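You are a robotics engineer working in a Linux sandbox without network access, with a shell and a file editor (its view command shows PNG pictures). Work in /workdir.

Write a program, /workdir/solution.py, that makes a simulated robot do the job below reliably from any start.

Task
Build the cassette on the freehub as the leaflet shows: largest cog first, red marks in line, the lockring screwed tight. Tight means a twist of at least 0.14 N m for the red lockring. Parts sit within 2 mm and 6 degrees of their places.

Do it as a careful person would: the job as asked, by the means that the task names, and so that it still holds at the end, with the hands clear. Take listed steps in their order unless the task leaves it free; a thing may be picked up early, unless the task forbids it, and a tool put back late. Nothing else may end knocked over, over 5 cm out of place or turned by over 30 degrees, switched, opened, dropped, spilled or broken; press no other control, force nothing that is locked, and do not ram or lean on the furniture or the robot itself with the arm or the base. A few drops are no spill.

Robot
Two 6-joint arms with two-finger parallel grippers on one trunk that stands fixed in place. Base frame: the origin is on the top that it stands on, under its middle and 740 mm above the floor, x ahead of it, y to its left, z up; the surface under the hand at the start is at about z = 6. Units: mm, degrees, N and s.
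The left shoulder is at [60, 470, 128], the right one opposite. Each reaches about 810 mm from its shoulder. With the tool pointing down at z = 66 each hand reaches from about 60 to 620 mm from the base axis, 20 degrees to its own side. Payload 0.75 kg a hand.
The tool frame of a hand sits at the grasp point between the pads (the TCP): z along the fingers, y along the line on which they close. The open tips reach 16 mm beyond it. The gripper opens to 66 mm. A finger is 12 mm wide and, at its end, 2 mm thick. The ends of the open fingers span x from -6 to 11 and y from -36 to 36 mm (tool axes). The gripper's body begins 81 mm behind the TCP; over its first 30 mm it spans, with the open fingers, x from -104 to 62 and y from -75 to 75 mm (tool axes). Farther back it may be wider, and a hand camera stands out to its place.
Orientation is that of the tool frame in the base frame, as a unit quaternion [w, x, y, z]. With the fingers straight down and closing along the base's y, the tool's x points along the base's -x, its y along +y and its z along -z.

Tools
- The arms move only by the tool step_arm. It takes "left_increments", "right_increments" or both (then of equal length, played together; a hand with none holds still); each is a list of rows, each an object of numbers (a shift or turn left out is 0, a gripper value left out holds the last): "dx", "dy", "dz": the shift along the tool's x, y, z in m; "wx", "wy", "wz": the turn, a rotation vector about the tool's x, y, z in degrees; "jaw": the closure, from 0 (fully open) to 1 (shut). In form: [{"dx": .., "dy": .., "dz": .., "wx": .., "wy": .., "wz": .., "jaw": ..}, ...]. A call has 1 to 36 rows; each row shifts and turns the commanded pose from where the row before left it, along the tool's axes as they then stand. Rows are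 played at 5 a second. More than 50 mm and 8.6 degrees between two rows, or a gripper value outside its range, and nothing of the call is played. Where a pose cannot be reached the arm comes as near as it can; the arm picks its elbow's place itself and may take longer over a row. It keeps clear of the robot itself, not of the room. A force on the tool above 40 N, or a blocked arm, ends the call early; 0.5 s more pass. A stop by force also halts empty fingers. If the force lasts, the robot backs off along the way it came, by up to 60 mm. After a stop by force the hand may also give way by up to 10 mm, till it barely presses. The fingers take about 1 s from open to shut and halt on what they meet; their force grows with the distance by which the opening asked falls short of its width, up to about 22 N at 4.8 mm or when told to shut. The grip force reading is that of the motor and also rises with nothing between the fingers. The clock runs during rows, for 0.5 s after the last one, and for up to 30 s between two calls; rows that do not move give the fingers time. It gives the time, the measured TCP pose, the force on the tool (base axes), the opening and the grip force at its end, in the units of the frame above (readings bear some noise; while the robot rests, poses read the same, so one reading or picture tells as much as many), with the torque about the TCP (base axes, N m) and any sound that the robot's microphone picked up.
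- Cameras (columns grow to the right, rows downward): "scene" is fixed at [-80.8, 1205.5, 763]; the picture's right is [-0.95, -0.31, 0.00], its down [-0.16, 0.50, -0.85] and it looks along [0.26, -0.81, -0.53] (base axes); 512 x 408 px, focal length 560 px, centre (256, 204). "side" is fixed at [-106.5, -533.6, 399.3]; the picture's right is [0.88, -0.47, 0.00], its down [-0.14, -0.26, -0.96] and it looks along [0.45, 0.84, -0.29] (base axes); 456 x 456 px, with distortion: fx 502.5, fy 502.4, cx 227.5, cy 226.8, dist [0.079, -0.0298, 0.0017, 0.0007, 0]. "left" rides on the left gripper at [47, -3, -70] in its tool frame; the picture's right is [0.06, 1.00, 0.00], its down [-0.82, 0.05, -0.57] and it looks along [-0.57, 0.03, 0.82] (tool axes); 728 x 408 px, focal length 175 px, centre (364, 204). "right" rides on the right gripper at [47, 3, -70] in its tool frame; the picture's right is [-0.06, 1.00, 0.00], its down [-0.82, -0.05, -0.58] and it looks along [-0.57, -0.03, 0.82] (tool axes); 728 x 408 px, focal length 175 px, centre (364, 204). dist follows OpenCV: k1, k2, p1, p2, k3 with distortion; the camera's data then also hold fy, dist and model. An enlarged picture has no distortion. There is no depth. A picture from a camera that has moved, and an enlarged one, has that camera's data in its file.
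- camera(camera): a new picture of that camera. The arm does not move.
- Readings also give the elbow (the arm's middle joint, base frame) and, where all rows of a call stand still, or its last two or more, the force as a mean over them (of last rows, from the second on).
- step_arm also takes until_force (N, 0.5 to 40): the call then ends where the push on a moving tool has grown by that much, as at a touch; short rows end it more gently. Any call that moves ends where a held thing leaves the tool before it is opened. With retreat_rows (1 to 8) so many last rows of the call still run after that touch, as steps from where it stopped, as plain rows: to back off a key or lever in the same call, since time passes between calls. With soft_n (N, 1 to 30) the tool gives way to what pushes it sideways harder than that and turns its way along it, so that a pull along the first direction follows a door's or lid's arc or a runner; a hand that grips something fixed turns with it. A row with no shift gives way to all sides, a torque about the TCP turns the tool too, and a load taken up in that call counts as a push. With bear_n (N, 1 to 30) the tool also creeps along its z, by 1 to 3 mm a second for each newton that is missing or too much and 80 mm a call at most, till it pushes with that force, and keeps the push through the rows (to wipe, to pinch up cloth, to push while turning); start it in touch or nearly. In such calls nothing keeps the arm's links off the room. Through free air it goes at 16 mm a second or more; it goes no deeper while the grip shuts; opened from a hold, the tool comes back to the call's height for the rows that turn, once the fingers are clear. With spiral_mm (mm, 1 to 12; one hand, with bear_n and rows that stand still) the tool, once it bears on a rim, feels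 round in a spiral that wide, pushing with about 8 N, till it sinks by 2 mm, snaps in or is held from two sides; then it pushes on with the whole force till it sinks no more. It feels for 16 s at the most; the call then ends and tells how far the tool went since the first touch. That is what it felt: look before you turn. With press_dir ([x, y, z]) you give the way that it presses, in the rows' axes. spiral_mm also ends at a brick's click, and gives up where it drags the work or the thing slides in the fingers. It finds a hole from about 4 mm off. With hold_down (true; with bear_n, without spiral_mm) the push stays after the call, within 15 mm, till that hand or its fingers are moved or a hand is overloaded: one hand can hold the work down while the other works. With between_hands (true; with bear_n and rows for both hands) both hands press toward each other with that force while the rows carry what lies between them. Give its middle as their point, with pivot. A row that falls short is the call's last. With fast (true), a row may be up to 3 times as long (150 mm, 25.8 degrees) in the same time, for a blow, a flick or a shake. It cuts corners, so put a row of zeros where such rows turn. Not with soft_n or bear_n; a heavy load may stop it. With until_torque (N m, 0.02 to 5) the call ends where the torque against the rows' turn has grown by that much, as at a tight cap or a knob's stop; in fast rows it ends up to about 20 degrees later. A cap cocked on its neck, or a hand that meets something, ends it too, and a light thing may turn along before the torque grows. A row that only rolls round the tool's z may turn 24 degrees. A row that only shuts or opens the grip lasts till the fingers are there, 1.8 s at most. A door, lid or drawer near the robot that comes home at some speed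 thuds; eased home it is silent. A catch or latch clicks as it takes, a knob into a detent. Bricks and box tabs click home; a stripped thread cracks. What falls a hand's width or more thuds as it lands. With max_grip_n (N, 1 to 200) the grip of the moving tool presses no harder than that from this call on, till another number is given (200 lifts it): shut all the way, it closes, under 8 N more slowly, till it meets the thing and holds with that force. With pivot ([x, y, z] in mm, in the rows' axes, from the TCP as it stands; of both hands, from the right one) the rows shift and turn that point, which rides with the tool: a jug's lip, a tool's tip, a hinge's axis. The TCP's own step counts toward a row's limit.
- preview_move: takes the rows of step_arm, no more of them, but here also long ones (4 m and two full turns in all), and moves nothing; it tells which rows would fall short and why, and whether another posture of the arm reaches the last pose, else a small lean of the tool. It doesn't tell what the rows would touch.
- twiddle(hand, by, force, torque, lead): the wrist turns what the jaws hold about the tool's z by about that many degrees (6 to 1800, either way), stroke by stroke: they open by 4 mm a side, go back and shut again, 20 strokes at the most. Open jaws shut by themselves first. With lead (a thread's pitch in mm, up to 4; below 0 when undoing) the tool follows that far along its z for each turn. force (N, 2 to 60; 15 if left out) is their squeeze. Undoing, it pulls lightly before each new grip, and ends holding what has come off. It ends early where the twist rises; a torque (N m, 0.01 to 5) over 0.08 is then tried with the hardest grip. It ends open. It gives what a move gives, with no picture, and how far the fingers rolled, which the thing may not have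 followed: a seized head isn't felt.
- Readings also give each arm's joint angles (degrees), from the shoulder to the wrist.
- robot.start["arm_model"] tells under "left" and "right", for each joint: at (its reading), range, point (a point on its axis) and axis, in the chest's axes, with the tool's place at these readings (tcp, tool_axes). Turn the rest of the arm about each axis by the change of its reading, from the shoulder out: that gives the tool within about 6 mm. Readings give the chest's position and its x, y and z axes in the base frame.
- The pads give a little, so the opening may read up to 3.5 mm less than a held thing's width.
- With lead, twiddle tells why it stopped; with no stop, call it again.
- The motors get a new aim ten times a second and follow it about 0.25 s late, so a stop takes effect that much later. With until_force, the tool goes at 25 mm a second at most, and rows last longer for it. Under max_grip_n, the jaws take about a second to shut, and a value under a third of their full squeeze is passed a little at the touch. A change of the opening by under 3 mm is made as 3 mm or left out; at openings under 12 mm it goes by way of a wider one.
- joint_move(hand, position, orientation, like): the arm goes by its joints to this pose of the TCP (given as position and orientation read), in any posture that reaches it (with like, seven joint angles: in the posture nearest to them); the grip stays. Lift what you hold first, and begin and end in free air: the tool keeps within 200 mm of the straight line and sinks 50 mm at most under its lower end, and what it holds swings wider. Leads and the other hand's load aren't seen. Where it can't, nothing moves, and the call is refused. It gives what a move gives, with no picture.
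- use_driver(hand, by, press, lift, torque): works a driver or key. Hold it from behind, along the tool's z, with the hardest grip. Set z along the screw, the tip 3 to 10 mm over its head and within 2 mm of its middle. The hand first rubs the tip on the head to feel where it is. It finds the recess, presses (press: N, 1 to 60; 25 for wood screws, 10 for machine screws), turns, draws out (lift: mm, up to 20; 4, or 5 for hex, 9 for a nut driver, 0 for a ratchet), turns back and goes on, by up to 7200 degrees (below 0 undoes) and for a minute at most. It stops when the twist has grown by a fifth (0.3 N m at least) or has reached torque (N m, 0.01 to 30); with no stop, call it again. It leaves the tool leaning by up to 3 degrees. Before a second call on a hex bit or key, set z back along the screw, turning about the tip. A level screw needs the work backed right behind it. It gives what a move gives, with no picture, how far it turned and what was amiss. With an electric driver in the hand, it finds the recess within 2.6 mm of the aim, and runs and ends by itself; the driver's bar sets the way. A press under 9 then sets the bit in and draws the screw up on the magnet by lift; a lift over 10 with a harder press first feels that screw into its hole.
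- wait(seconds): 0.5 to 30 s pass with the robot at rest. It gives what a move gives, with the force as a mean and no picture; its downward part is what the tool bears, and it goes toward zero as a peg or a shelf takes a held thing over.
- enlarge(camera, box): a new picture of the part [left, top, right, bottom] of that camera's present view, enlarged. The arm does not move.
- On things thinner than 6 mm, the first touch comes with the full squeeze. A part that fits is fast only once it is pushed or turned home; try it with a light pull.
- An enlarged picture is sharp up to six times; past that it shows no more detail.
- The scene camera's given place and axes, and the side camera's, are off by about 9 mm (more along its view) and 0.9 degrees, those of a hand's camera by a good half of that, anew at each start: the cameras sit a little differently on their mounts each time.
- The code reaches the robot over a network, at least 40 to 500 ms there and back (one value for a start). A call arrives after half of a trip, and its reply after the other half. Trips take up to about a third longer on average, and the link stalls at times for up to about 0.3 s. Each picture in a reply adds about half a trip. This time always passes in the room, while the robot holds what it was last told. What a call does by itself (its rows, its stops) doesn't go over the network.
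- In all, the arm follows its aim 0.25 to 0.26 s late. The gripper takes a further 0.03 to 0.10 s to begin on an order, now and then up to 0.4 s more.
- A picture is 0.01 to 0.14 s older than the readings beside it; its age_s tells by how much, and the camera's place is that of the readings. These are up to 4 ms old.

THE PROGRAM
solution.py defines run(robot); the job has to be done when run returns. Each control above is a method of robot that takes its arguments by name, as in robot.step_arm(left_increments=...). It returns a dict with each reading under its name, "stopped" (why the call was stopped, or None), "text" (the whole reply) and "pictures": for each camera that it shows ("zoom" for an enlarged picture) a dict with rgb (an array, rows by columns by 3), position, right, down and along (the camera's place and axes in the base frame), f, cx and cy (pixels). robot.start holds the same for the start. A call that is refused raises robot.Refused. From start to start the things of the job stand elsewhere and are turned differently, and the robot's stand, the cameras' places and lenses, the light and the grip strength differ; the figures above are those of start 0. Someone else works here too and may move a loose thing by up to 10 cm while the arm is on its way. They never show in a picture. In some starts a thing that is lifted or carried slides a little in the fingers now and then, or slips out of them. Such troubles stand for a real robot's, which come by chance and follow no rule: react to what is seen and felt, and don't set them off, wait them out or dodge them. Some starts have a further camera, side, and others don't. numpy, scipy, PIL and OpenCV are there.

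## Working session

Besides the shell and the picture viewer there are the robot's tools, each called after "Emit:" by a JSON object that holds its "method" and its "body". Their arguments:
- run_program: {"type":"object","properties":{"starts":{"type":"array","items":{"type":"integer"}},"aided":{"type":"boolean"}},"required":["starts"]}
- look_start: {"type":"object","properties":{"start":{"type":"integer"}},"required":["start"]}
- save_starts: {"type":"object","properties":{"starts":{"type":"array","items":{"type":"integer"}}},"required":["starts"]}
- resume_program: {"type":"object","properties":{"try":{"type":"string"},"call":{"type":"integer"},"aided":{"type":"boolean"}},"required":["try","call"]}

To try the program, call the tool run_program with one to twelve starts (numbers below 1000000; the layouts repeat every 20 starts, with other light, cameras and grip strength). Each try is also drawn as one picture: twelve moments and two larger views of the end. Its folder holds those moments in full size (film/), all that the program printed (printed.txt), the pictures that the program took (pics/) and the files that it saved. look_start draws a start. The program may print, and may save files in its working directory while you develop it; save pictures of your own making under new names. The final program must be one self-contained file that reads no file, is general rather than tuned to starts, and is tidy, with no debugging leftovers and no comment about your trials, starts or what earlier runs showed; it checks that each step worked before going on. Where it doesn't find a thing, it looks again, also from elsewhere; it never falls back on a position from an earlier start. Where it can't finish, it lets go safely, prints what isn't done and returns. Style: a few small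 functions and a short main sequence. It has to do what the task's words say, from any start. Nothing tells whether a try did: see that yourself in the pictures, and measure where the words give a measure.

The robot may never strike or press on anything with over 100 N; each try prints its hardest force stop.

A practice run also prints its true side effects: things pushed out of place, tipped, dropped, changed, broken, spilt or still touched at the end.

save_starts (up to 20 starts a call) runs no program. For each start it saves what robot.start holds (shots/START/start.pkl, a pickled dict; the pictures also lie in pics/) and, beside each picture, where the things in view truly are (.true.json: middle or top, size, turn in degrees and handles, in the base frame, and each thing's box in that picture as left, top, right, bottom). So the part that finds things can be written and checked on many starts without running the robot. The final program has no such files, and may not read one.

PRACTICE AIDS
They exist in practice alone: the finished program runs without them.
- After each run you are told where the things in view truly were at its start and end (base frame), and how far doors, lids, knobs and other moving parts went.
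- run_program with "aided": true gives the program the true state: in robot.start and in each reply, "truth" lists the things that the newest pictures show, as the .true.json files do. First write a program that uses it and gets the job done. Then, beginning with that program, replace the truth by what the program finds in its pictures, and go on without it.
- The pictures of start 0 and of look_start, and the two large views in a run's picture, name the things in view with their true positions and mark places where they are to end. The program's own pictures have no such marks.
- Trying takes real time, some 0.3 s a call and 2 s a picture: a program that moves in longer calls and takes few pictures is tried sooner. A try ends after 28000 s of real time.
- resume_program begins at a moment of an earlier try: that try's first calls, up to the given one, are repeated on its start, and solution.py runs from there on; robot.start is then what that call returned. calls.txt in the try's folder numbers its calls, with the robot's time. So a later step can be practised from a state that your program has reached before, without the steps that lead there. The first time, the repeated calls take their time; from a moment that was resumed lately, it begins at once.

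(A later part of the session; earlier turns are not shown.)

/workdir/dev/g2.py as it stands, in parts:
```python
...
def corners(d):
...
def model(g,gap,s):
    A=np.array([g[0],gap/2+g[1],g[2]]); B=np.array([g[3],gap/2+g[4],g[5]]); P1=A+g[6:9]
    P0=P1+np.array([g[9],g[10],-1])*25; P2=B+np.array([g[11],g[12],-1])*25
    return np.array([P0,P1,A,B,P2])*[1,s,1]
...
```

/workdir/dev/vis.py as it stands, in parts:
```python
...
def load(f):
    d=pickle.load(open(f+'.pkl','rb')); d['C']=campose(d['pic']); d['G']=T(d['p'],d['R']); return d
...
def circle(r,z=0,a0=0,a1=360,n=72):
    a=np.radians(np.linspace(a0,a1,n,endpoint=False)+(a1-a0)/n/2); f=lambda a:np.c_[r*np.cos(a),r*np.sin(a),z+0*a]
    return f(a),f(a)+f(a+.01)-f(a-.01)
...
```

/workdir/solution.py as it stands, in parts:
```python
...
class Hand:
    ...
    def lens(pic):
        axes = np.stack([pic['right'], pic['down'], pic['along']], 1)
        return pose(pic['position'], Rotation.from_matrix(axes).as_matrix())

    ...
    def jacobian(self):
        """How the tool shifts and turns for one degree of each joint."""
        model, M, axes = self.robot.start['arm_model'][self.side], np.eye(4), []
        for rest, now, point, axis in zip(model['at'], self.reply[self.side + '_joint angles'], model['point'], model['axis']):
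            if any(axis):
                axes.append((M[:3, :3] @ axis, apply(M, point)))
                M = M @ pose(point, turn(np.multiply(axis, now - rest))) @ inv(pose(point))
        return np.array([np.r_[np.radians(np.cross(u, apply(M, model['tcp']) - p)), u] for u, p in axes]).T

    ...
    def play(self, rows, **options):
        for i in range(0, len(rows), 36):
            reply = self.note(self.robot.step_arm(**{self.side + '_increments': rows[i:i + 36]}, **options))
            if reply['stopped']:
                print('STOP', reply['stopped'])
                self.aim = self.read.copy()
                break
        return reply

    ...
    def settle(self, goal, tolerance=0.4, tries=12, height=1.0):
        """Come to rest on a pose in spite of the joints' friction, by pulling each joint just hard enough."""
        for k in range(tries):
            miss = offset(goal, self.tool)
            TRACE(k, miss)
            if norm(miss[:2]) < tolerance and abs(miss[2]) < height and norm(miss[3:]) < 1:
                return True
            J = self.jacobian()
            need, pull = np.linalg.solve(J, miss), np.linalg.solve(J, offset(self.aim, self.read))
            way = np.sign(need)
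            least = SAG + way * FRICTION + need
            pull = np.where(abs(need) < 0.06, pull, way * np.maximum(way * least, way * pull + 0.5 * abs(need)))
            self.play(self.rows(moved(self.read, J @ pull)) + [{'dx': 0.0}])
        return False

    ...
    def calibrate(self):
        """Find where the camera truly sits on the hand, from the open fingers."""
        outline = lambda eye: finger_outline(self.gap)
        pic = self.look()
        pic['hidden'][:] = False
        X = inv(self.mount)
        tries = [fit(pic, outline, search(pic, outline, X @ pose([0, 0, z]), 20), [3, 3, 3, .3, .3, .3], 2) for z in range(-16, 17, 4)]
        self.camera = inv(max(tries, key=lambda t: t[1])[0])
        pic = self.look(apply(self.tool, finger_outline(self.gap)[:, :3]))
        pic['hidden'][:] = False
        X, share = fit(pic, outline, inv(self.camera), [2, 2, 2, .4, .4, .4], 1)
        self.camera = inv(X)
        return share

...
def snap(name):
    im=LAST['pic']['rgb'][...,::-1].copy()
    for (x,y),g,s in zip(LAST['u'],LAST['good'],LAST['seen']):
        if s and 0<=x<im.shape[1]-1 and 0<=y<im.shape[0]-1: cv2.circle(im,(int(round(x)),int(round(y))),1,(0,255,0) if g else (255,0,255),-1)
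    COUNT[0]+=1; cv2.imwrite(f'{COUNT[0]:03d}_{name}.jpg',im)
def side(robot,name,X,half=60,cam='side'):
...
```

View /workdir/start0/pics/000_scene.png

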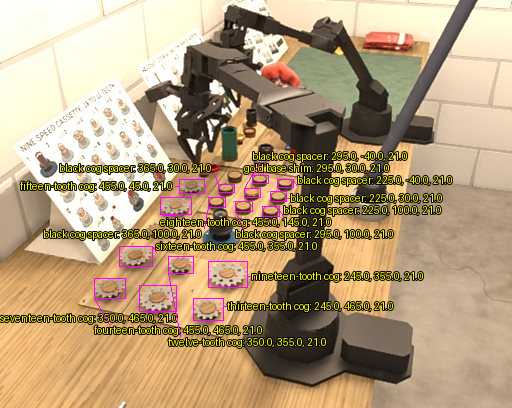

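```bash
cd /workdir && python dev/m1.py 1 2 13 14 && cat dev/e12.py dev/m2.py dev/m3.py; python - <<'E'
import pickle,json
s=pickle.load(open('/workdir/shots/0/start.pkl','rb'))
print(s.keys()); print(s['arm_model']['left']); print(s['text'][:1500])
E
ls shots/0 shots/0/pics; cat shots/0/pics/*left*.true.json | head -c 1500
```

```text
def run(robot):
    L=Hand(robot,'left'); Rr=Hand(robot,'right')
    print(Rr.read[:3,3])
    def txt(r): return [l for l in r['text'].split('\n') if not l.startswith(('left','right','chest','time'))]
    L.go(pose([310,150,130],DOWN))
    r=L.go(pose([295,30,130],DOWN)); print(txt(r),r['stopped'],offset(L.read,L.aim))
    r=L.push([0,0,0]); print(txt(r),offset(L.read,L.aim))
    r=L.push([0,100,0]); print(txt(r),offset(L.read,L.aim))
    Rr.go(pose([300,-330,260],DOWN))
    r=L.push([0,0,0]); print(txt(r),offset(L.read,L.aim))
    L.aim=L.read.copy()
    r=L.go(pose([420,-100,130],DOWN)); print(txt(r),r['stopped'],offset(L.read,L.aim))
    r=L.push([0,0,0]); print(txt(r),offset(L.read,L.aim))
    r=L.push([-100,200,0]); print(txt(r),offset(L.read,L.aim))
    L.aim=L.read.copy()
    L.go(pose([310,215,110],DOWN)); L.settle(pose([310,215,110],DOWN)); J=L.jacobian(); print(J); rng=np.random.default_rng(1)
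    def relax():
        L.play(L.rows(moved(L.read,J@SAG))+[{'dx':0.}])
    for j in (0,1,2,3,4):
        res=[]; tot=0
        relax()
        for k in range(36):
            a=L.aim.copy(); p=L.read[:3,3].copy()
            u=rng.uniform(.1,[.5,1.1,.8,.7,.7][j])*(-np.sign(tot) if abs(tot)>.3 else rng.choice([-1,1]))
            L.play(L.rows(moved(a,J[:,j]*u))+[{'dx':0.}])
            d=L.read[:3,3]-p; q=d@J[:3,j]/(J[:3,j]@J[:3,j])
            L.play(L.rows(moved(a,J[:,j]*q))+[{'dx':0.}])
            d2=L.read[:3,3]-p; tot+=q
            res.append((u,q,norm(d-J[:3,j]*q),norm(d2-d)))
        print('joint',j); print(np.array(sorted(res)).T)
import pickle,sys
exec(open('/workdir/dev/core.py').read()); exec(open('/workdir/dev/dbg.py').read())
K=pickle.load(open('/workdir/runs/013_start19/kept.pkl','rb'))
hub=K[0]['hub']; print(V(hub))
L=[k for k in K if k['tag']=='lock']
# red silhouette contours, far side => top edge
pts=[]
for k in L:
    pic=k['pic']; r=cv2.GaussianBlur(pic['rgb'].astype('f4'),(0,0),.7); m=((r[...,0]-r[...,1])/(r[...,0]+r[...,1]+10)>.42).astype('u1')
    c=max(cv2.findContours(m,0,1)[0],key=len)[:,0].astype(float); C=k['tool']@k['camera']
    d=np.c_[(c+.5-[pic['cx'],pic['cy']])/pic['f'],np.ones(len(c))]@C[:3,:3].T; pts.append((C[:3,3],d))
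def res(x):
    out=[]
    for e,d in pts:
        r=[norm((e+d*((z-e[2])/d[:,2])[:,None])[:,:2]-x[:2],axis=1) for z in np.linspace(x[2],x[2]-x[4],8)]
        out.append(np.min(r,0)-x[3])
    return np.concatenate(out)
s=least_squares(res,[354,180,12,20,8],loss='soft_l1',f_scale=.2); print(s.x,np.std(res(s.x)),'hub z',hub[2,3])
ims=[]
for k in L:
    C=k['tool']@k['camera']; g=np.arange(-25,25,.1); G=np.stack([*np.meshgrid(s.x[0]-g,s.x[1]-g,indexing='ij'),np.full((500,500),s.x[2])],-1)
    im=sample(k['pic']['rgb'].astype('f4'),pixels(k['pic'],apply(inv(C),G))); ims.append(im)
    a=np.arange(0,360,3.); R=np.arange(9,23,.1); P=np.stack([polar(r,a) for r in R])+s.x[:3]; v=sample(k['pic']['rgb'].astype('f4'),pixels(k['pic'],apply(inv(C),P)))
    gr=abs(np.diff(v,axis=0)).sum(-1); print('inner',np.median(R[gr[:60].argmax(0)]),'outer',np.median(R[80+gr[80:].argmax(0)]))
cv2.imwrite('/workdir/view/a.png',np.hstack(ims[:4])[...,::-1])
import pickle,sys
exec(open('/workdir/dev/core.py').read()); exec(open('/workdir/dev/dbg.py').read())
K=pickle.load(open('/workdir/runs/013_start19/kept.pkl','rb'))
hub=K[0]['hub']; print(V(hub))
for k in K:
    if k['tag'] in ('hub','dropped','over'):
        C=k['tool']@k['camera']; X,q=fit(k['pic'],hub_outline,inv(C)@hub,(3,3,3,2,2,2),2.5)
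        print(k['tag'],k['read'][:3,3],V(inv(hub)@C@X),'top',apply(inv(hub)@C@X,[0,0,70]),round(q,2),LAST['x'][6].round(2), V(inv(C@X)@k['W']) if 'W' in k else '')
dict_keys(['stopped', 'text', 'time', 'left_position', 'left_orientation', 'left_wrist_force', 'left_wrist_torque', 'left_finger_gap', 'left_finger_force', 'left_joint angles', 'left_elbow', 'right_position', 'right_orientation', 'right_wrist_force', 'right_wrist_torque', 'right_finger_gap', 'right_finger_force', 'right_joint angles', 'right_elbow', 'chest position', 'chest axes', 'pictures', 'arm_model'])
{'at': [37.98, -3.48, 0.0, 91.58, 0.16, 92.74, 37.8], 'range': [[-175.0, 175.0], [-104.0, 70.0], [0.0, 0.0], [2.0, 178.0], [-175.0, 175.0], [-105.0, 126.0], [-175.0, 175.0]], 'point': [[60.0, 470.0, -48.0], [60.0, 470.0, 0.0], [60.0, 470.0, 0.0], [92.5, 444.6, 303.1], [250.1, 321.6, 309.7], [328.8, 260.1, 313.0], [327.4, 260.9, 208.3]], 'axis': [[0.0, 0.0, -1.0], [0.6154, 0.7882, 0.0], [0.0, 0.0, 0.0], [0.6154, 0.7882, 0.0], [-0.7878, 0.615, -0.0331], [0.6154, 0.7882, -0.0027], [0.0133, -0.007, 0.9999]], 'slides': [False, False, False, False, False, False, False], 'tcp': [326.3, 261.5, 113.3], 'tool_axes': [[-0.9999, 0.0023, 0.0125], [0.0024, 1.0, 0.0069], [-0.0125, 0.007, -0.9999]]}
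time: 0.0
left_position: [326.2, 261.7, 241.2]
left_orientation: [-0.006, 0.001, 1.0, 0.003]
left_wrist_force: [0.4, -0.4, 0.6]
left_wrist_torque: [0.0, -0.02, -0.04]
left_finger_gap: 66.0
left_finger_force: 0.1
left_joint angles: [38.0, -3.5, 0.0, 91.6, 0.2, 92.7, 37.8]
left_elbow: [91.9, 445.0, 431.1]
right_position: [349.2, -54.1, 239.2]
right_orientation: [-0.004, -0.002, 1.0, -0.006]
right_wrist_force: [0.7, 1.7, 0.6]
right_wrist_torque: [-0.01, 0.01, 0.0]
right_finger_gap: 66.0
right_finger_force: 0.0
right_joint angles: [55.2, 37.6, 0.0, 31.0, 0.0, 112.3, 54.9]
right_elbow: [191.9, -280.9, 329.1]
chest position: [0.1, 0.0, 128.0]
chest axes: [[1.0, 0.0004, 0.0], [-0.0004, 1.0, 0.0], [0.0, 0.0, 1.0]]
shots/0:
pics
start.pkl

shots/0/pics:
000_left.json
000_left.png
000_left.true.json
000_right.json
000_right.png
000_right.true.json
000_scene.json
000_scene.png
000_scene.true.json
000_side.json
000_side.png
000_side.true.json
{"time_s": 0.0, "things": [{"name": "gold base shim", "centre": [295.0, 30.0, 21.0], "size": [41.0, 42.0, 2.0], "yaw": -90.0, "tilt": 0, "foot_top_z": [20.0, 22.0], "box": [177, 74, 213, 110]}, {"name": "nineteen-tooth cog", "centre": [245.0, 355.0, 21.0], "size": [79.0, 80.0, 2.0], "yaw": -98.0, "tilt": 0, "foot_top_z": [20.0, 22.0], "box": [406, 5, 474, 91]}, {"name": "black cog spacer", "centre": [225.0, 100.0, 21.0], "size": [41.0, 42.0, 3.0], "yaw": -90.0, "tilt": 0, "foot_top_z": [20.0, 23.0], "box": [202, 0, 244, 47]}, {"name": "eighteen-tooth cog", "centre": [455.0, 145.0, 21.0], "size": [75.0, 76.0, 2.0], "yaw": -91.0, "tilt": 0, "foot_top_z": [20.0, 22.0], "box": [281, 174, 322, 208]}, {"name": "black cog spacer", "centre": [225.0, 30.0, 21.0], "size": [41.0, 42.0, 3.0], "yaw": -90.0, "tilt": 0, "foot_top_z": [20.0, 23.0], "box": [137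, 0, 184, 45]}, {"name": "seventeen-tooth cog", "centre": [350.0, 465.0, 21.0], "size": [71.0, 72.0, 2.0], "yaw": -84.0, "tilt": 0, "foot_top_z": [20.0, 22.0], "box": [464, 115, 513, 162]}, {"name": "black cog spacer", "centre": [225.0, -40.0, 21.0], "size": [41.0, 42.0, 3.0], "yaw": -90.0, "tilt": 0, "foot_top_z": [20.0, 23.0], "box": [71, 0, 123, 43]}, {"name": "sixteen-tooth cog", "centre": [455.0, 355.0, 21.0], "size": [67.0, 68.0, 2.0], "yaw": -94.0, "tilt": 0, "foot_top_z": [20.0, 22.0], "box": [391, 177, 427, 207]}, {"name": "black cog spacer", "centre": [295.0, 100.0, 21.0], "size": [41.0, 42.0, 3.0], "yaw": -90.0, "tilt": 0, "f
```

View /workdir/view/a.png

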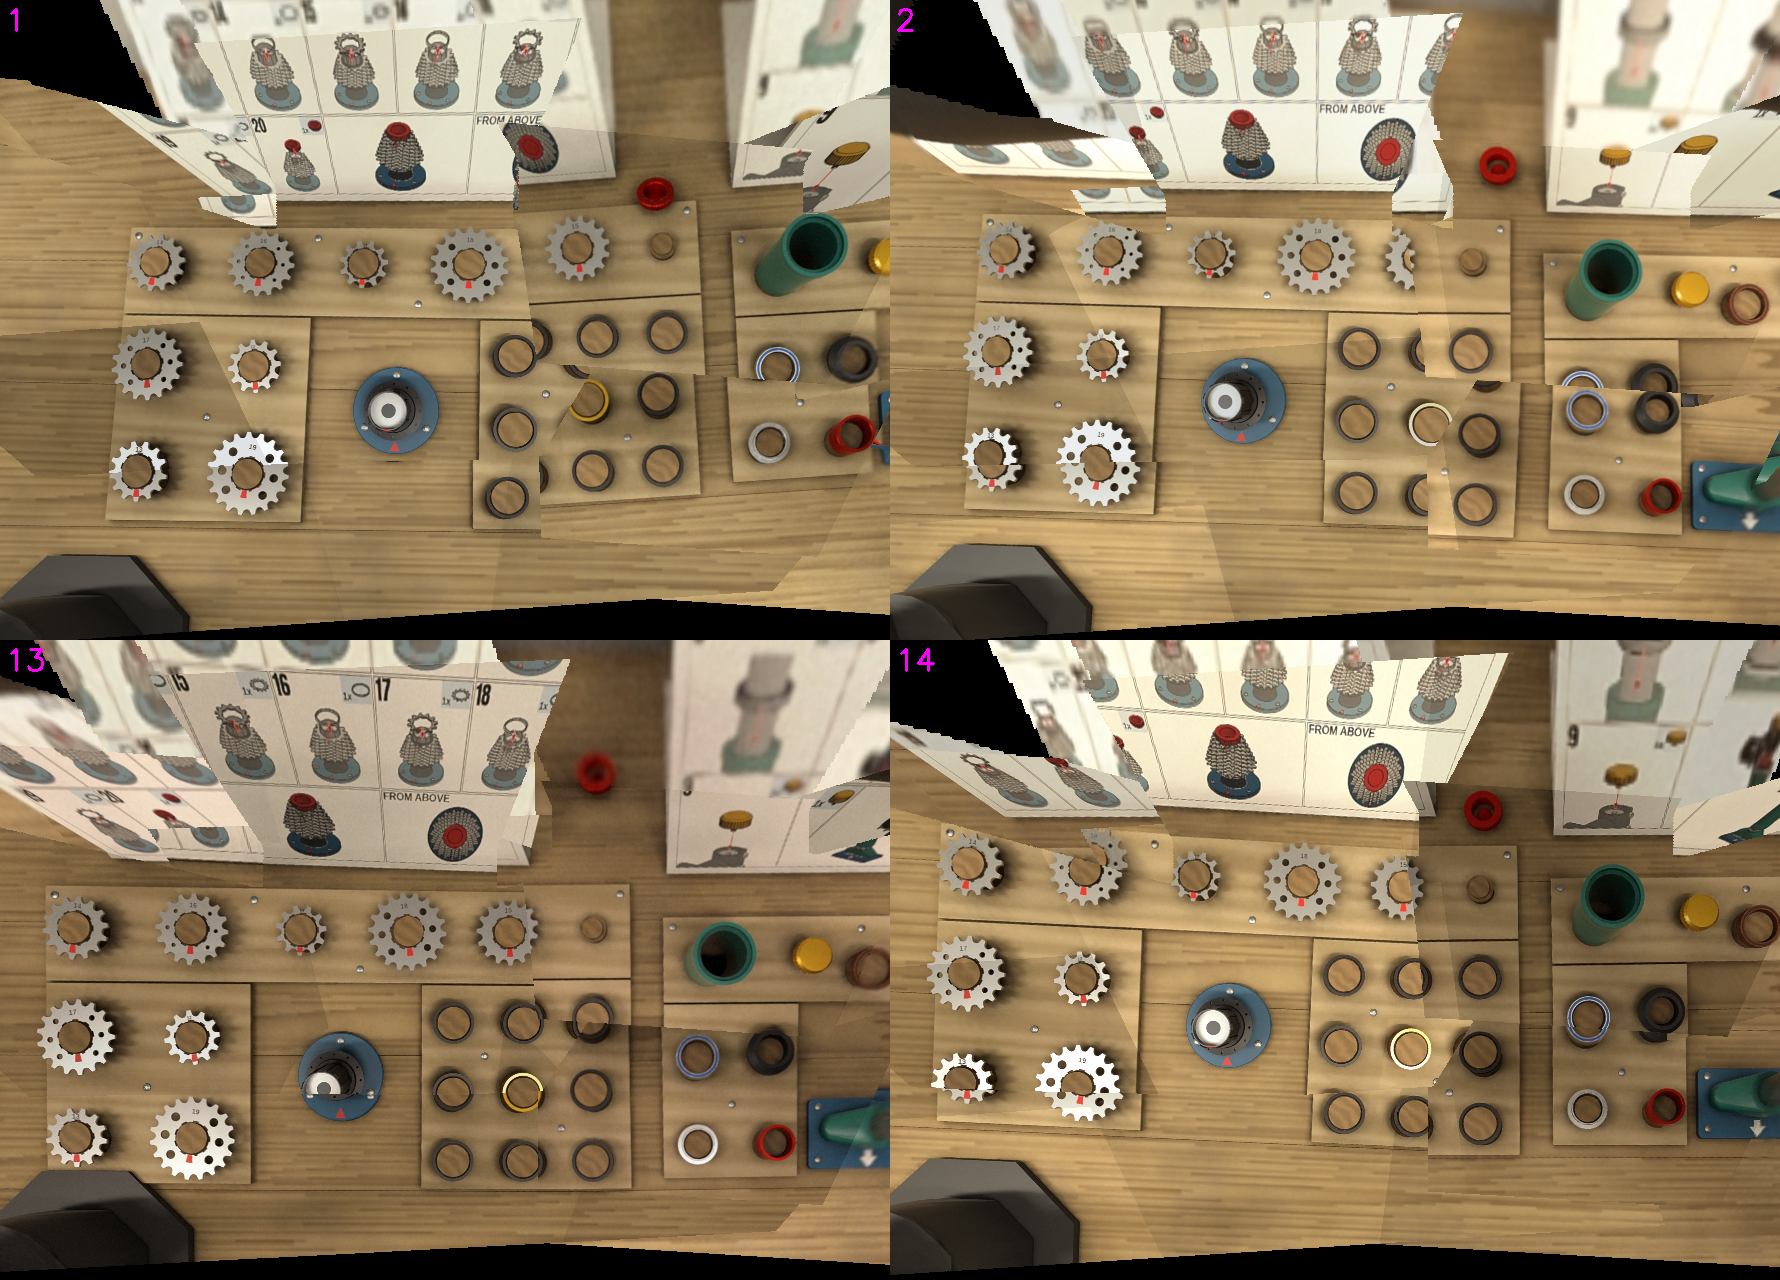

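```bash
mkdir -p /workdir/v2 && cd /workdir/v2 && cat > a_base.py <<'E'
"""Build the cassette on the freehub: shim, cogs and spacers in turn, then the lockring."""
from collections import namedtuple

import cv2
import numpy as np
from numpy.linalg import inv, norm
from scipy.spatial.transform import Rotation

# The hand, in its own frame: the edges of a finger's end, and the middle between the two ends.
DOWN = np.diag([-1.0, 1.0, -1.0])
FINGER = np.array([[14.4, 12.6, -7.7], [9.39, 1.5, 17.3], [9.4, 0, 17.2], [-0.54, 0, 17.05], [-9.5, 2.5, -8.0]])
TIP = np.array([4.4, 0, 17.1])
# Degrees by which each joint's aim must lead it to bear the arm's weight, and to overcome its friction.
SAG, FRICTION = np.array([[0, -0.3, 0.1, 0.1, -0.15, 0], [0.05, 0.45, 0.22, 0.15, 0.1, 0.05]])
# A tooth's flank: its phase in degrees from the tip, and its height over the pitch circle.
TOOTH = ([0, 43, 49, 56, 64, 71, 79, 86, 94, 109, 131, 154, 180],
         [1.5, 1.5, 1.05, 0.41, -0.4, -1.09, -1.81, -2.32, -2.74, -3.29, -3.76, -4.04, -4.14])
# Weights of red, green and blue that tell each kind of surface from what lies round it.
BRIGHT, STEEL, RED, BLUE, GOLD, DARK = np.array(
    [[.3, .3, .4], [-.3, 0, 1.3], [1, -.8, -.2], [-.7, 0, .7], [.4, .6, -1.2], [-.8, -.2, 0]])
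ROUND = np.arange(0, 360, 10)


# Poses are 4 x 4 matrices, in mm; angles are in degrees.

def turn(*vector):
    return Rotation.from_rotvec(np.ravel(vector), degrees=True).as_matrix()


def pose(p=(0, 0, 0), R=np.eye(3)):
    M = np.eye(4)
    M[:3, :3], M[:3, 3] = R, p
    return M


def spin(*vector):
    return pose(R=turn(*vector))


def apply(M, points):
    return np.asarray(points) @ M[:3, :3].T + M[:3, 3]


def offset(A, B):
    """The shift and the turn that take pose B to pose A."""
    return np.r_[A[:3, 3] - B[:3, 3], Rotation.from_matrix(A[:3, :3] @ B[:3, :3].T).as_rotvec(degrees=True)]


def moved(M, shift, rotation=(0, 0, 0)):
    return pose(M[:3, 3] + shift, turn(rotation) @ M[:3, :3])


def bearing(v):
    return np.degrees(np.arctan2(v[1], v[0]))


def tilt(M):
    return np.degrees(np.arccos(min(1, abs(M[2, 2]))))


def polar(r, a, z=0):
    return np.c_[r * np.cos(np.radians(a)), r * np.sin(np.radians(a)), z + 0 * np.asarray(a)]


# An outline tells, for an eye in the thing's frame, rows of [point, direction of the edge, colour on its left].

def curve(f, t, colour):
    return np.c_[f(t), f(t + 0.5) - f(t - 0.5), np.tile(colour, (len(t), 1))]


def arc(r, z, colour, middle=0, half=180, n=60):
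    return curve(lambda a: polar(r, a, z), middle + half * (2 * np.arange(n) + 1 - n) / n, colour)


def path(corners, colour, counts):
    return np.vstack([curve(lambda t: a + np.outer((t + 1) / (n + 1), b - a), np.arange(n), colour)
                      for a, b, n in zip(corners, corners[1:], counts) if n])


def wall(r, height, colour, eye, bore=False):
    edge = arc(r, 0, colour, n=72)
    facing = ((eye - edge[:, :3])[:, :2] * edge[:, :2]).sum(1) > 0
    edge[facing != bore, 2] = -height
    return edge


def hub_outline(eye):
    near, arrow = bearing(eye), np.array([[-31, 0, 6], [-41.5, 5, 6], [-41.5, -5, 6], [-31, 0, 6.]])
    return np.vstack([arc(6.05, 65.05, -BRIGHT, n=40), arc(14.85, 65.15, BRIGHT, near + 180, 70, 30),
                      arc(14.96, 71.66, BRIGHT, near, 75, 30), arc(44.2, 4.2, BLUE, near, 120, 80),
                      path(arrow, RED, [10, 8, 10])])


def finger_outline(gap):
    right = FINGER + [0, gap / 2, 0]
    return np.vstack([path(right, DARK, [16, 0, 12, 16]), path(right[::-1] * [1, -1, 1], DARK, [16, 12, 0, 16])])


# A part's frame lies in the middle of its top face; a cog's red mark is on its -x.

Part = namedtuple('Part', 'name radius height outline teeth', defaults=[0])


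def cog(teeth):
    pitch = 6.35 / np.sin(np.pi / teeth)
    phases = (360 * np.arange(teeth)[:, None] + [-20, 20, 60, 75, 115, 160, 200, 245, 285, 300]).ravel()
    edge = curve(lambda t: polar(pitch + np.interp(abs((t + 180) % 360 - 180), *TOOTH), 180 + t / teeth), phases, STEEL)
    return Part(f'{teeth}-tooth cog', pitch + 1.5, 1.8, lambda eye: edge, teeth)


def ring(name, height, colour):
    return Part(name, 21, height, lambda eye: np.vstack([wall(21, height, colour, eye), wall(17.9, height, -colour, eye, True)]))


SHIM, SPACER = ring('gold shim', 1.85, GOLD), ring('spacer', 2.56, DARK)
LOCKRING = Part('lockring', 19.4, 12, lambda eye: arc(19.4, 0, RED))
HUB_FOOT = Part('freehub', 44.2, 4.2, lambda eye: arc(44.2, 0, BLUE))


class Picture:
    """A hand camera's picture, with the pose from which it was taken."""

    def __init__(self, shot, lens):
        self.image = cv2.GaussianBlur(shot['rgb'].astype('f4'), (0, 0), 0.8)
        self.f, self.centre, self.lens = shot['f'], np.array([shot['cx'], shot['cy']]) - 0.5, lens

    def pixels(self, points):
        p = apply(inv(self.lens), points)
        return self.centre + self.f * p[..., :2] / np.maximum(p[..., 2:], 1)

    def sample(self, u, blur=0):
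        image = cv2.GaussianBlur(self.image, (0, 0), blur) if blur > 0.5 else self.image
        return cv2.remap(image, *np.moveaxis(u.astype('f4'), -1, 0), cv2.INTER_LINEAR, borderValue=(np.nan,) * 3)

    def hide(self, *clouds):
        """Blank out what some points enclose; a second cloud leaves a hole."""
        hulls = [cv2.convexHull(np.int32(self.pixels(points))) for points in clouds]
        cv2.fillPoly(self.image, hulls, (np.nan,) * 3)
        cv2.polylines(self.image, hulls, True, (np.nan,) * 3, 7)

    def search(self, outline, W, span, variants=(np.eye(4),), step=0.5):
        """The variant of pose W, shifted in W's plane, whose outline meets the most contrast, and its score."""
        eye = apply(inv(W), self.lens[:3, 3])
        flat = lambda p: (p[..., :2] - eye[:2]) * eye[2] / (eye[2] - p[..., 2:]) / step
        edges = [outline(apply(inv(V), eye)) for V in variants]
        spots = [flat(apply(V, edge[:, :3])) - flat(V[:3, 3]) for V, edge in zip(variants, edges)]
        half, room = int(np.abs(spots).max()) + 2, int(span / step)
        g = np.arange(-half - room, half + room + 1) * step
        grid = apply(W, np.stack(np.meshgrid(g, g, [0]), -1)[:, :, 0])
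        top = self.sample(self.pixels(grid), 0.6 * step * self.f / norm(eye))
        slope = np.stack(np.gradient(top, axis=(1, 0)))
        slope = np.nan_to_num(slope / (np.sqrt((slope ** 2).sum((0, 3), keepdims=True)) + 8))
        best = W, -np.inf
        for V, edge, spot in zip(variants, edges, spots):
            along = flat(apply(V, edge[:, :3] + 0.01 * edge[:, 3:6])) - flat(V[:3, 3]) - spot
            left = along[:, ::-1] * [-1, 1] * np.sign(eye[2]) / norm(along, axis=1, keepdims=True)
            score = 0
            for axis in (0, 1):
                kernel = np.zeros((2 * half + 1, 2 * half + 1, 3), 'f4')
                np.add.at(kernel, tuple(np.int32(spot.T[::-1] + half + 0.5)), left[:, [axis]] * edge[:, 6:] / len(edge))
                score = score + cv2.matchTemplate(slope[axis], kernel, cv2.TM_CCORR)
            if score.max() > best[1]:
                at = (np.array(cv2.minMaxLoc(score)[3]) - room) * step
                best = W @ pose([*(eye[:2] + (at - eye[:2]) * (1 - V[2, 3] / eye[2])), V[2, 3]], V[:3, :3]), score.max()
        return best

    def edges(self, edge, W, reach):
        """Where an outline is drawn, its normals, and how far along them the picture's own edges lie."""
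        u = self.pixels(apply(W, edge[:, :3]))
        along = self.pixels(apply(W, edge[:, :3] + 0.01 * edge[:, 3:6])) - u
        n = along[:, ::-1] * [-1, 1] / (norm(along, axis=1, keepdims=True) + 1e-12)
        s = np.arange(-reach - 1, reach + 1.01, 0.5)
        v = self.sample(u[:, None] + s[:, None] * n[:, None])
        drop = v[:, :-2] - v[:, 2:]
        seen = np.isfinite(drop).all((1, 2))
        d = np.nan_to_num((drop * edge[:, None, 6:]).sum(-1))
        i, k = np.arange(len(d)), d[:, 1:-1].argmax(1) + 1
        a, b, c = d[i, k - 1], d[i, k], d[i, k + 1]
        at = s[k + 1] + np.clip(0.25 * (a - c) / np.minimum(a - 2 * b + c, -1e-6), -0.25, 0.25)
        return u, n, at, seen, seen & (b > 2.5), np.sign(np.nan_to_num(drop[i, k]) @ BRIGHT)

    def fit(self, outline, W, spread=(3, 3, 3, 3, 3, 3), reach=1.5):
        """Refine a pose, and the glow of bright over dark, on the edges; also gives the share of them that fit."""
        scale, x = self.f / norm(W[:3, 3] - self.lens[:3, 3]), np.zeros(7)
        placed, stiff = lambda x: W @ pose(x[:3], turn(x[3:6])), np.diag(1 / np.r_[spread, 0.5] ** 2)
        for r in np.geomspace(max(reach * scale, 2), 2, 6):
            edge = outline(apply(inv(placed(x)), self.lens[:3, 3]))
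            u, n, at, seen, found, glow = self.edges(edge, placed(x), r)
            error = lambda x: (((self.pixels(apply(placed(x), edge[:, :3])) - u) * n).sum(1) - at + glow * x[6]) * found
            for _ in range(4):
                e = error(x)
                J = np.stack([(error(x + d) - e) / 1e-3 for d in np.eye(7) * 1e-3], 1)
                weighed = J.T / (1 + (e / (0.2 * r)) ** 2) ** 2 / (0.4 * r) ** 2
                x = x - np.linalg.solve(weighed @ J + stiff, weighed @ e + stiff @ x)
        good = found & (abs(error(x)) < max(0.7, 0.12 * scale))
        return placed(x), good.sum() / max(seen.sum(), 0.5 * len(edge))


def lens_pose(shot):
    axes = np.stack([shot['right'], shot['down'], shot['along']], 1)
    return pose(shot['position'], Rotation.from_matrix(axes).as_matrix())


class Hand:
    """One arm. `aim` is its commanded pose, `read` its measured one, and `tool` that with its lean put right."""

    def __init__(self, robot, side):
        self.robot, self.side, self.model = robot, side, robot.start['arm_model'][side]
        self.shoulder = np.add(robot.start['chest position'], self.model['point'][1])
        self.note(robot.start)
        self.aim, self.lean = self.read, np.eye(3)
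        self.camera = self.mount = inv(self.read) @ lens_pose(robot.start['pictures'][side])

    def note(self, reply):
        w, x, y, z = reply[self.side + '_orientation']
        self.read = pose(reply[self.side + '_position'], Rotation.from_quat([x, y, z, w]).as_matrix())
        self.gap, self.joints = reply[self.side + '_finger_gap'], reply[self.side + '_joint angles']
        return reply

    @property
    def tool(self):
        return pose(self.read[:3, 3], self.lean @ self.read[:3, :3])

    def level(self, W):
        """Correct the hand's lean by a thing that is known to stand level, and give that thing's pose anew."""
        before = self.tool
        self.lean = turn(np.degrees(np.cross(W[:3, 2], [0, 0, 1]))) @ self.lean
        return self.tool @ inv(before) @ W

    def within_reach(self, goal):
        """Slant a pose about its point until the wrist is near enough to the shoulder."""
        axis = np.cross(goal[:3, 3] - self.shoulder, [0, 0, 1])
        for _ in range(50):
            if norm(goal[:3, 3] - 200 * self.lean.T @ goal[:3, 2] - self.shoulder) > 585:
                goal = moved(goal, 0, axis / norm(axis))
        return goal

    def rows(self, aim, step=30):
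        d = offset(aim, self.aim)
        n, rows = int(max(norm(d[:3]) / step, norm(d[3:]) / 8)) + 1, []
        for _ in range(n):
            row = np.r_[d[:3] @ self.aim[:3, :3] / 1000, d[3:] @ self.aim[:3, :3]] / n
            rows.append(dict(zip(('dx', 'dy', 'dz', 'wx', 'wy', 'wz'), row.tolist())))
            self.aim = moved(self.aim, d[:3] / n, d[3:] / n)
        return rows

    def play(self, rows, **options):
        rows = rows + [{'dx': 0.0}]
        for i in range(0, len(rows), 36):
            reply = self.note(self.robot.step_arm(**{self.side + '_increments': rows[i:i + 36]}, **options))
            if reply['stopped']:
                self.aim = self.read
                break
        return reply

    def go(self, *goals, step=30):
        rows = []
        for goal in map(self.within_reach, goals):
            rows += self.rows(pose(goal[:3, 3], self.lean.T @ goal[:3, :3]), step)
        return self.play(rows)

    def travel(self, goal):
        """Go to a pose over the top of everything on the bench."""
        raised = lambda M: moved(M, [0, 0, max(0, 125 - M[2, 3])])
        return self.go(raised(self.tool), raised(goal), goal)

    def push(self, shift, step=30, **options):
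        return self.play(self.rows(moved(self.aim, shift), step), **options)

    def jacobian(self):
        """How the tool shifts and turns for one degree of each joint."""
        M, axes = np.eye(4), []
        for rest, now, point, axis in zip(self.model['at'], self.joints, self.model['point'], self.model['axis']):
            if any(axis):
                axes.append((M[:3, :3] @ axis, apply(M, point)))
                M = M @ pose(point, turn(np.multiply(axis, now - rest))) @ inv(pose(point))
        return np.array([np.r_[np.radians(np.cross(u, apply(M, self.model['tcp']) - p)), u] for u, p in axes]).T

    def settle(self, goal, sideways=0.8, height=1.0, tries=8):
        """Come to rest on a pose in spite of the joints' friction, by pulling each joint just hard enough."""
        for _ in range(tries):
            miss = offset(goal, self.tool)
            if norm(miss[:2]) < sideways and abs(miss[2]) < height and norm(miss[3:]) < 1:
                return True
            J = self.jacobian()
            need, pull = np.linalg.solve(J, miss), np.linalg.solve(J, offset(self.aim, self.read))
            way = np.sign(need)
            enough = way * np.maximum(way * (SAG + need) + FRICTION, way * pull + 0.5 * abs(need))
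            lead = J @ np.where(abs(need) < 0.06, pull, enough)
            self.play(self.rows(moved(self.read, lead[:3], lead[3:])))
        return False

    def jaws(self, gap, **options):
        return self.play([{'jaw': float(np.clip(1 - gap / 66, 0, 1))}, {'dx': 0.0}], **options)

    def enlarged(self, box):
        shot = self.robot.enlarge(camera=self.side, box=[int(b) for b in box])['pictures']['zoom']
        self.read = lens_pose(shot) @ inv(self.mount)
        return shot

    def close_up(self, points):
        wide = Picture(self.robot.start['pictures'][self.side], self.tool @ self.camera)
        u, size = wide.pixels(points), np.array(wide.image.shape[1::-1])
        low = np.clip(u.min(0), 0, size - 40)
        return self.enlarged(np.r_[low, np.clip(u.max(0), low + 40, size)])

    def picture(self, shot):
        pic = Picture(shot, self.tool @ self.camera)
        finger = np.vstack([FINGER, FINGER[[1, 3]] + 2.6 * (FINGER[[0, 4]] - FINGER[[1, 3]])]) + [0, self.gap / 2, 0]
        for side in (1, -1):
            pic.hide(apply(self.tool, finger * [1, side, 1]))
        return pic

    def look(self, W, radius, depth=0):
        """A picture enlarged round a disc or a cylinder, with the fingers blanked out."""
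        return self.picture(self.close_up(apply(W, np.vstack([polar(radius, ROUND), polar(radius, ROUND, -depth)]))))

    def panorama(self):
        """A sharp picture of all that lies under the hand, put together from enlarged tiles."""
        tile = lambda u, v: cv2.resize(self.enlarged([u, v, u + 240, v + 136])['rgb'], (720, 408))
        rgb = np.vstack([np.hstack([tile(u, v) for u in (0, 240, 480)]) for v in (0, 136)])
        wide = self.robot.start['pictures'][self.side]
        return self.picture(dict(rgb=rgb, **{key: 3 * wide[key] for key in ('f', 'cx', 'cy')}))

    def calibrate(self):
        """Find where the camera truly sits on the hand, from the open fingers."""
        outline = lambda eye: finger_outline(self.gap)
        pic = Picture(self.robot.camera(camera=self.side)['pictures'][self.side], self.camera)
        guesses = [pic.search(outline, pose([0, 0, z]), 20, step=1)[0] for z in range(-16, 17, 4)]
        fits = [pic.fit(outline, guess, (3, 3, 3, .3, .3, .3), 2) for guess in guesses]
        self.camera = inv(max(fits, key=lambda found: found[1])[0]) @ self.camera
        pic = Picture(self.close_up(apply(self.tool, outline(None)[:, :3])), self.camera)
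        fingers, share = pic.fit(outline, np.eye(4), (2, 2, 2, .4, .4, .4), 1)
        self.camera = inv(fingers) @ self.camera
        return share
E
cat > dbg.py <<'E'

# ---------------- dev only
import pickle, time
np.set_printoptions(precision=2, suppress=True, linewidth=200)
LAST={}; COUNT=[0]; VERB=[0]; CALLS=[0]
def V(M): return offset(M,np.eye(4))
_fit=Picture.fit
def _dfit(self,outline,W,*a,**k):
    W2,q=_fit(self,outline,W,*a,**k); LAST.update(pic=self,outline=outline,W=W2,q=q); return W2,q
Picture.fit=_dfit
_init=Picture.__init__
def _dinit(self,shot,lens): _init(self,shot,lens); self.raw=shot['rgb']
Picture.__init__=_dinit
def overlay(pic,outline,W,im=None):
    if im is None:
        im=pic.raw[...,::-1].copy(); m=np.isnan(pic.image[...,0]); im[m]=(im[m]*.7+[40,0,0]).astype('u1')
    e=outline(apply(inv(W),pic.lens[:3,3])); u,n,at,seen,found,glow=pic.edges(e,W,2)
    for (x,y),g,s in zip(u,found&(abs(at)<1),seen):
        if s and 0<=x<im.shape[1]-1 and 0<=y<im.shape[0]-1: cv2.circle(im,(int(round(x)),int(round(y))),1,(0,255,0) if g else (255,0,255),-1)
    return im
def snap(name):
    COUNT[0]+=1; cv2.imwrite(f'{COUNT[0]:03d}_{name}.jpg',overlay(LAST['pic'],LAST['outline'],LAST['W']))
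def side(robot,name,X,half=60,cam='side'):
    if cam not in robot.start['pictures']: cam='scene'
    w=robot.start['pictures'][cam]; p=Picture(w,lens_pose(w)); u=p.pixels(np.array(X,float)); h=half*w['f']/norm(p.lens[:3,3]-X); H,W=w['rgb'].shape[:2]
    r=robot.enlarge(camera=cam,box=[int(v) for v in (max(0,u[0]-h),max(0,u[1]-h),min(W,u[0]+h),min(H,u[1]+h))])
    COUNT[0]+=1; cv2.imwrite(f'{COUNT[0]:03d}_{name}.jpg',r['pictures']['zoom']['rgb'][...,::-1])
    return r
_note=Hand.note
def _dnote(self,reply):
    self.reply=reply; CALLS[0]+=1
    if reply.get('stopped'): print('   STOP',self.side,reply['stopped'],reply[self.side+'_position'])
    return _note(self,reply)
Hand.note=_dnote
def txt(r): return [l for l in r['text'].split('\n') if not l.startswith(('left','right','chest','time'))]
def state(h,tag):
    r=h.reply; s=h.side
    print(tag,'t',r['time'],'p',h.read[:3,3],'lag',offset(h.read,h.aim),'F',r[s+'_wrist_force'],'gap',h.gap,r[s+'_finger_force'],txt(r))
def pack(pic): return dict(jpg=cv2.imencode('.png',pic.raw)[1],mask=cv2.imencode('.png',np.isnan(pic.image[...,0]).astype('u1'))[1],f=pic.f,centre=pic.centre,lens=pic.lens)
def unpack(d):
    p=Picture(dict(rgb=cv2.imdecode(d['jpg'],1),f=d['f'],cx=d['centre'][0]+.5,cy=d['centre'][1]+.5),d['lens']); p.image[cv2.imdecode(d['mask'],0)>0]=np.nan; return p
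def keep(tag,pic,**kw):
    with open('kept.pkl','ab') as f: pickle.dump(dict(tag=tag,pic=pack(pic),**kw),f)
def kept(path):
    out=[]
    with open(path,'rb') as f:
        while True:
            try: out.append(pickle.load(f))
            except EOFError: return out
E
cat > x1.py <<'E'
def run(robot):
    L=Hand(robot,'left'); R=Hand(robot,'right')
    print('cal',L.calibrate(),R.calibrate(),V(inv(L.mount)@L.camera),V(inv(R.mount)@R.camera))
    R.travel(pose([300,-330,260],DOWN))
    for P in ([220,200,260],[330,120,260]):
        L.travel(pose(P,DOWN)); keep('left',L.panorama())
    L.travel(pose([300,330,260],DOWN))
    for P in ([330,-60,260],):
        R.travel(pose(P,DOWN)); keep('right',R.panorama())
E
cat a_base.py dbg.py x1.py > ../solution.py; cd ..; python - <<'E'
exec(open('/workdir/solution.py').read())
class Fake:
    def __init__(s,k): s.start=pickle.load(open(f'/workdir/shots/{k}/start.pkl','rb'))
    def camera(s,camera): return dict(pictures=s.start['pictures'])
    def enlarge(s,camera,box):
        w=s.start['pictures'][camera]; l,t,r,b=box
        return dict(pictures=dict(zoom=dict(w,rgb=cv2.resize(w['rgb'][t:b,l:r],None,fx=3,fy=3,interpolation=cv2.INTER_CUBIC),f=3*w['f'],cx=3*(w['cx']-l),cy=3*(w['cy']-t))))
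for k in range(6):
    h=Hand(Fake(k),'left'); t=time.time(); print(h.calibrate(),V(inv(h.mount)@h.camera),time.time()-t)
E
```

```text
0.8352941176470589 [ 4.85 -9.44 -6.91 -0.05  0.03 -0.2 ] 0.20833444595336914
0.7764705882352941 [-2.07 -4.51 -1.56 -0.06  0.12 -0.15] 0.2018439769744873
0.9294117647058824 [-4.52 -2.18 -5.22 -0.13  0.24 -0.14] 0.20246624946594238
0.8023255813953488 [-1.19  2.65 -1.77  0.12  0.15 -0.07] 0.2016737461090088
0.8023255813953488 [-4.62  3.56 -6.64 -0.06  0.05 -0.52] 0.1969294548034668
0.8023255813953488 [ 4.73 -2.35 -3.63 -0.22  0.05 -0.42] 0.19711542129516602
```

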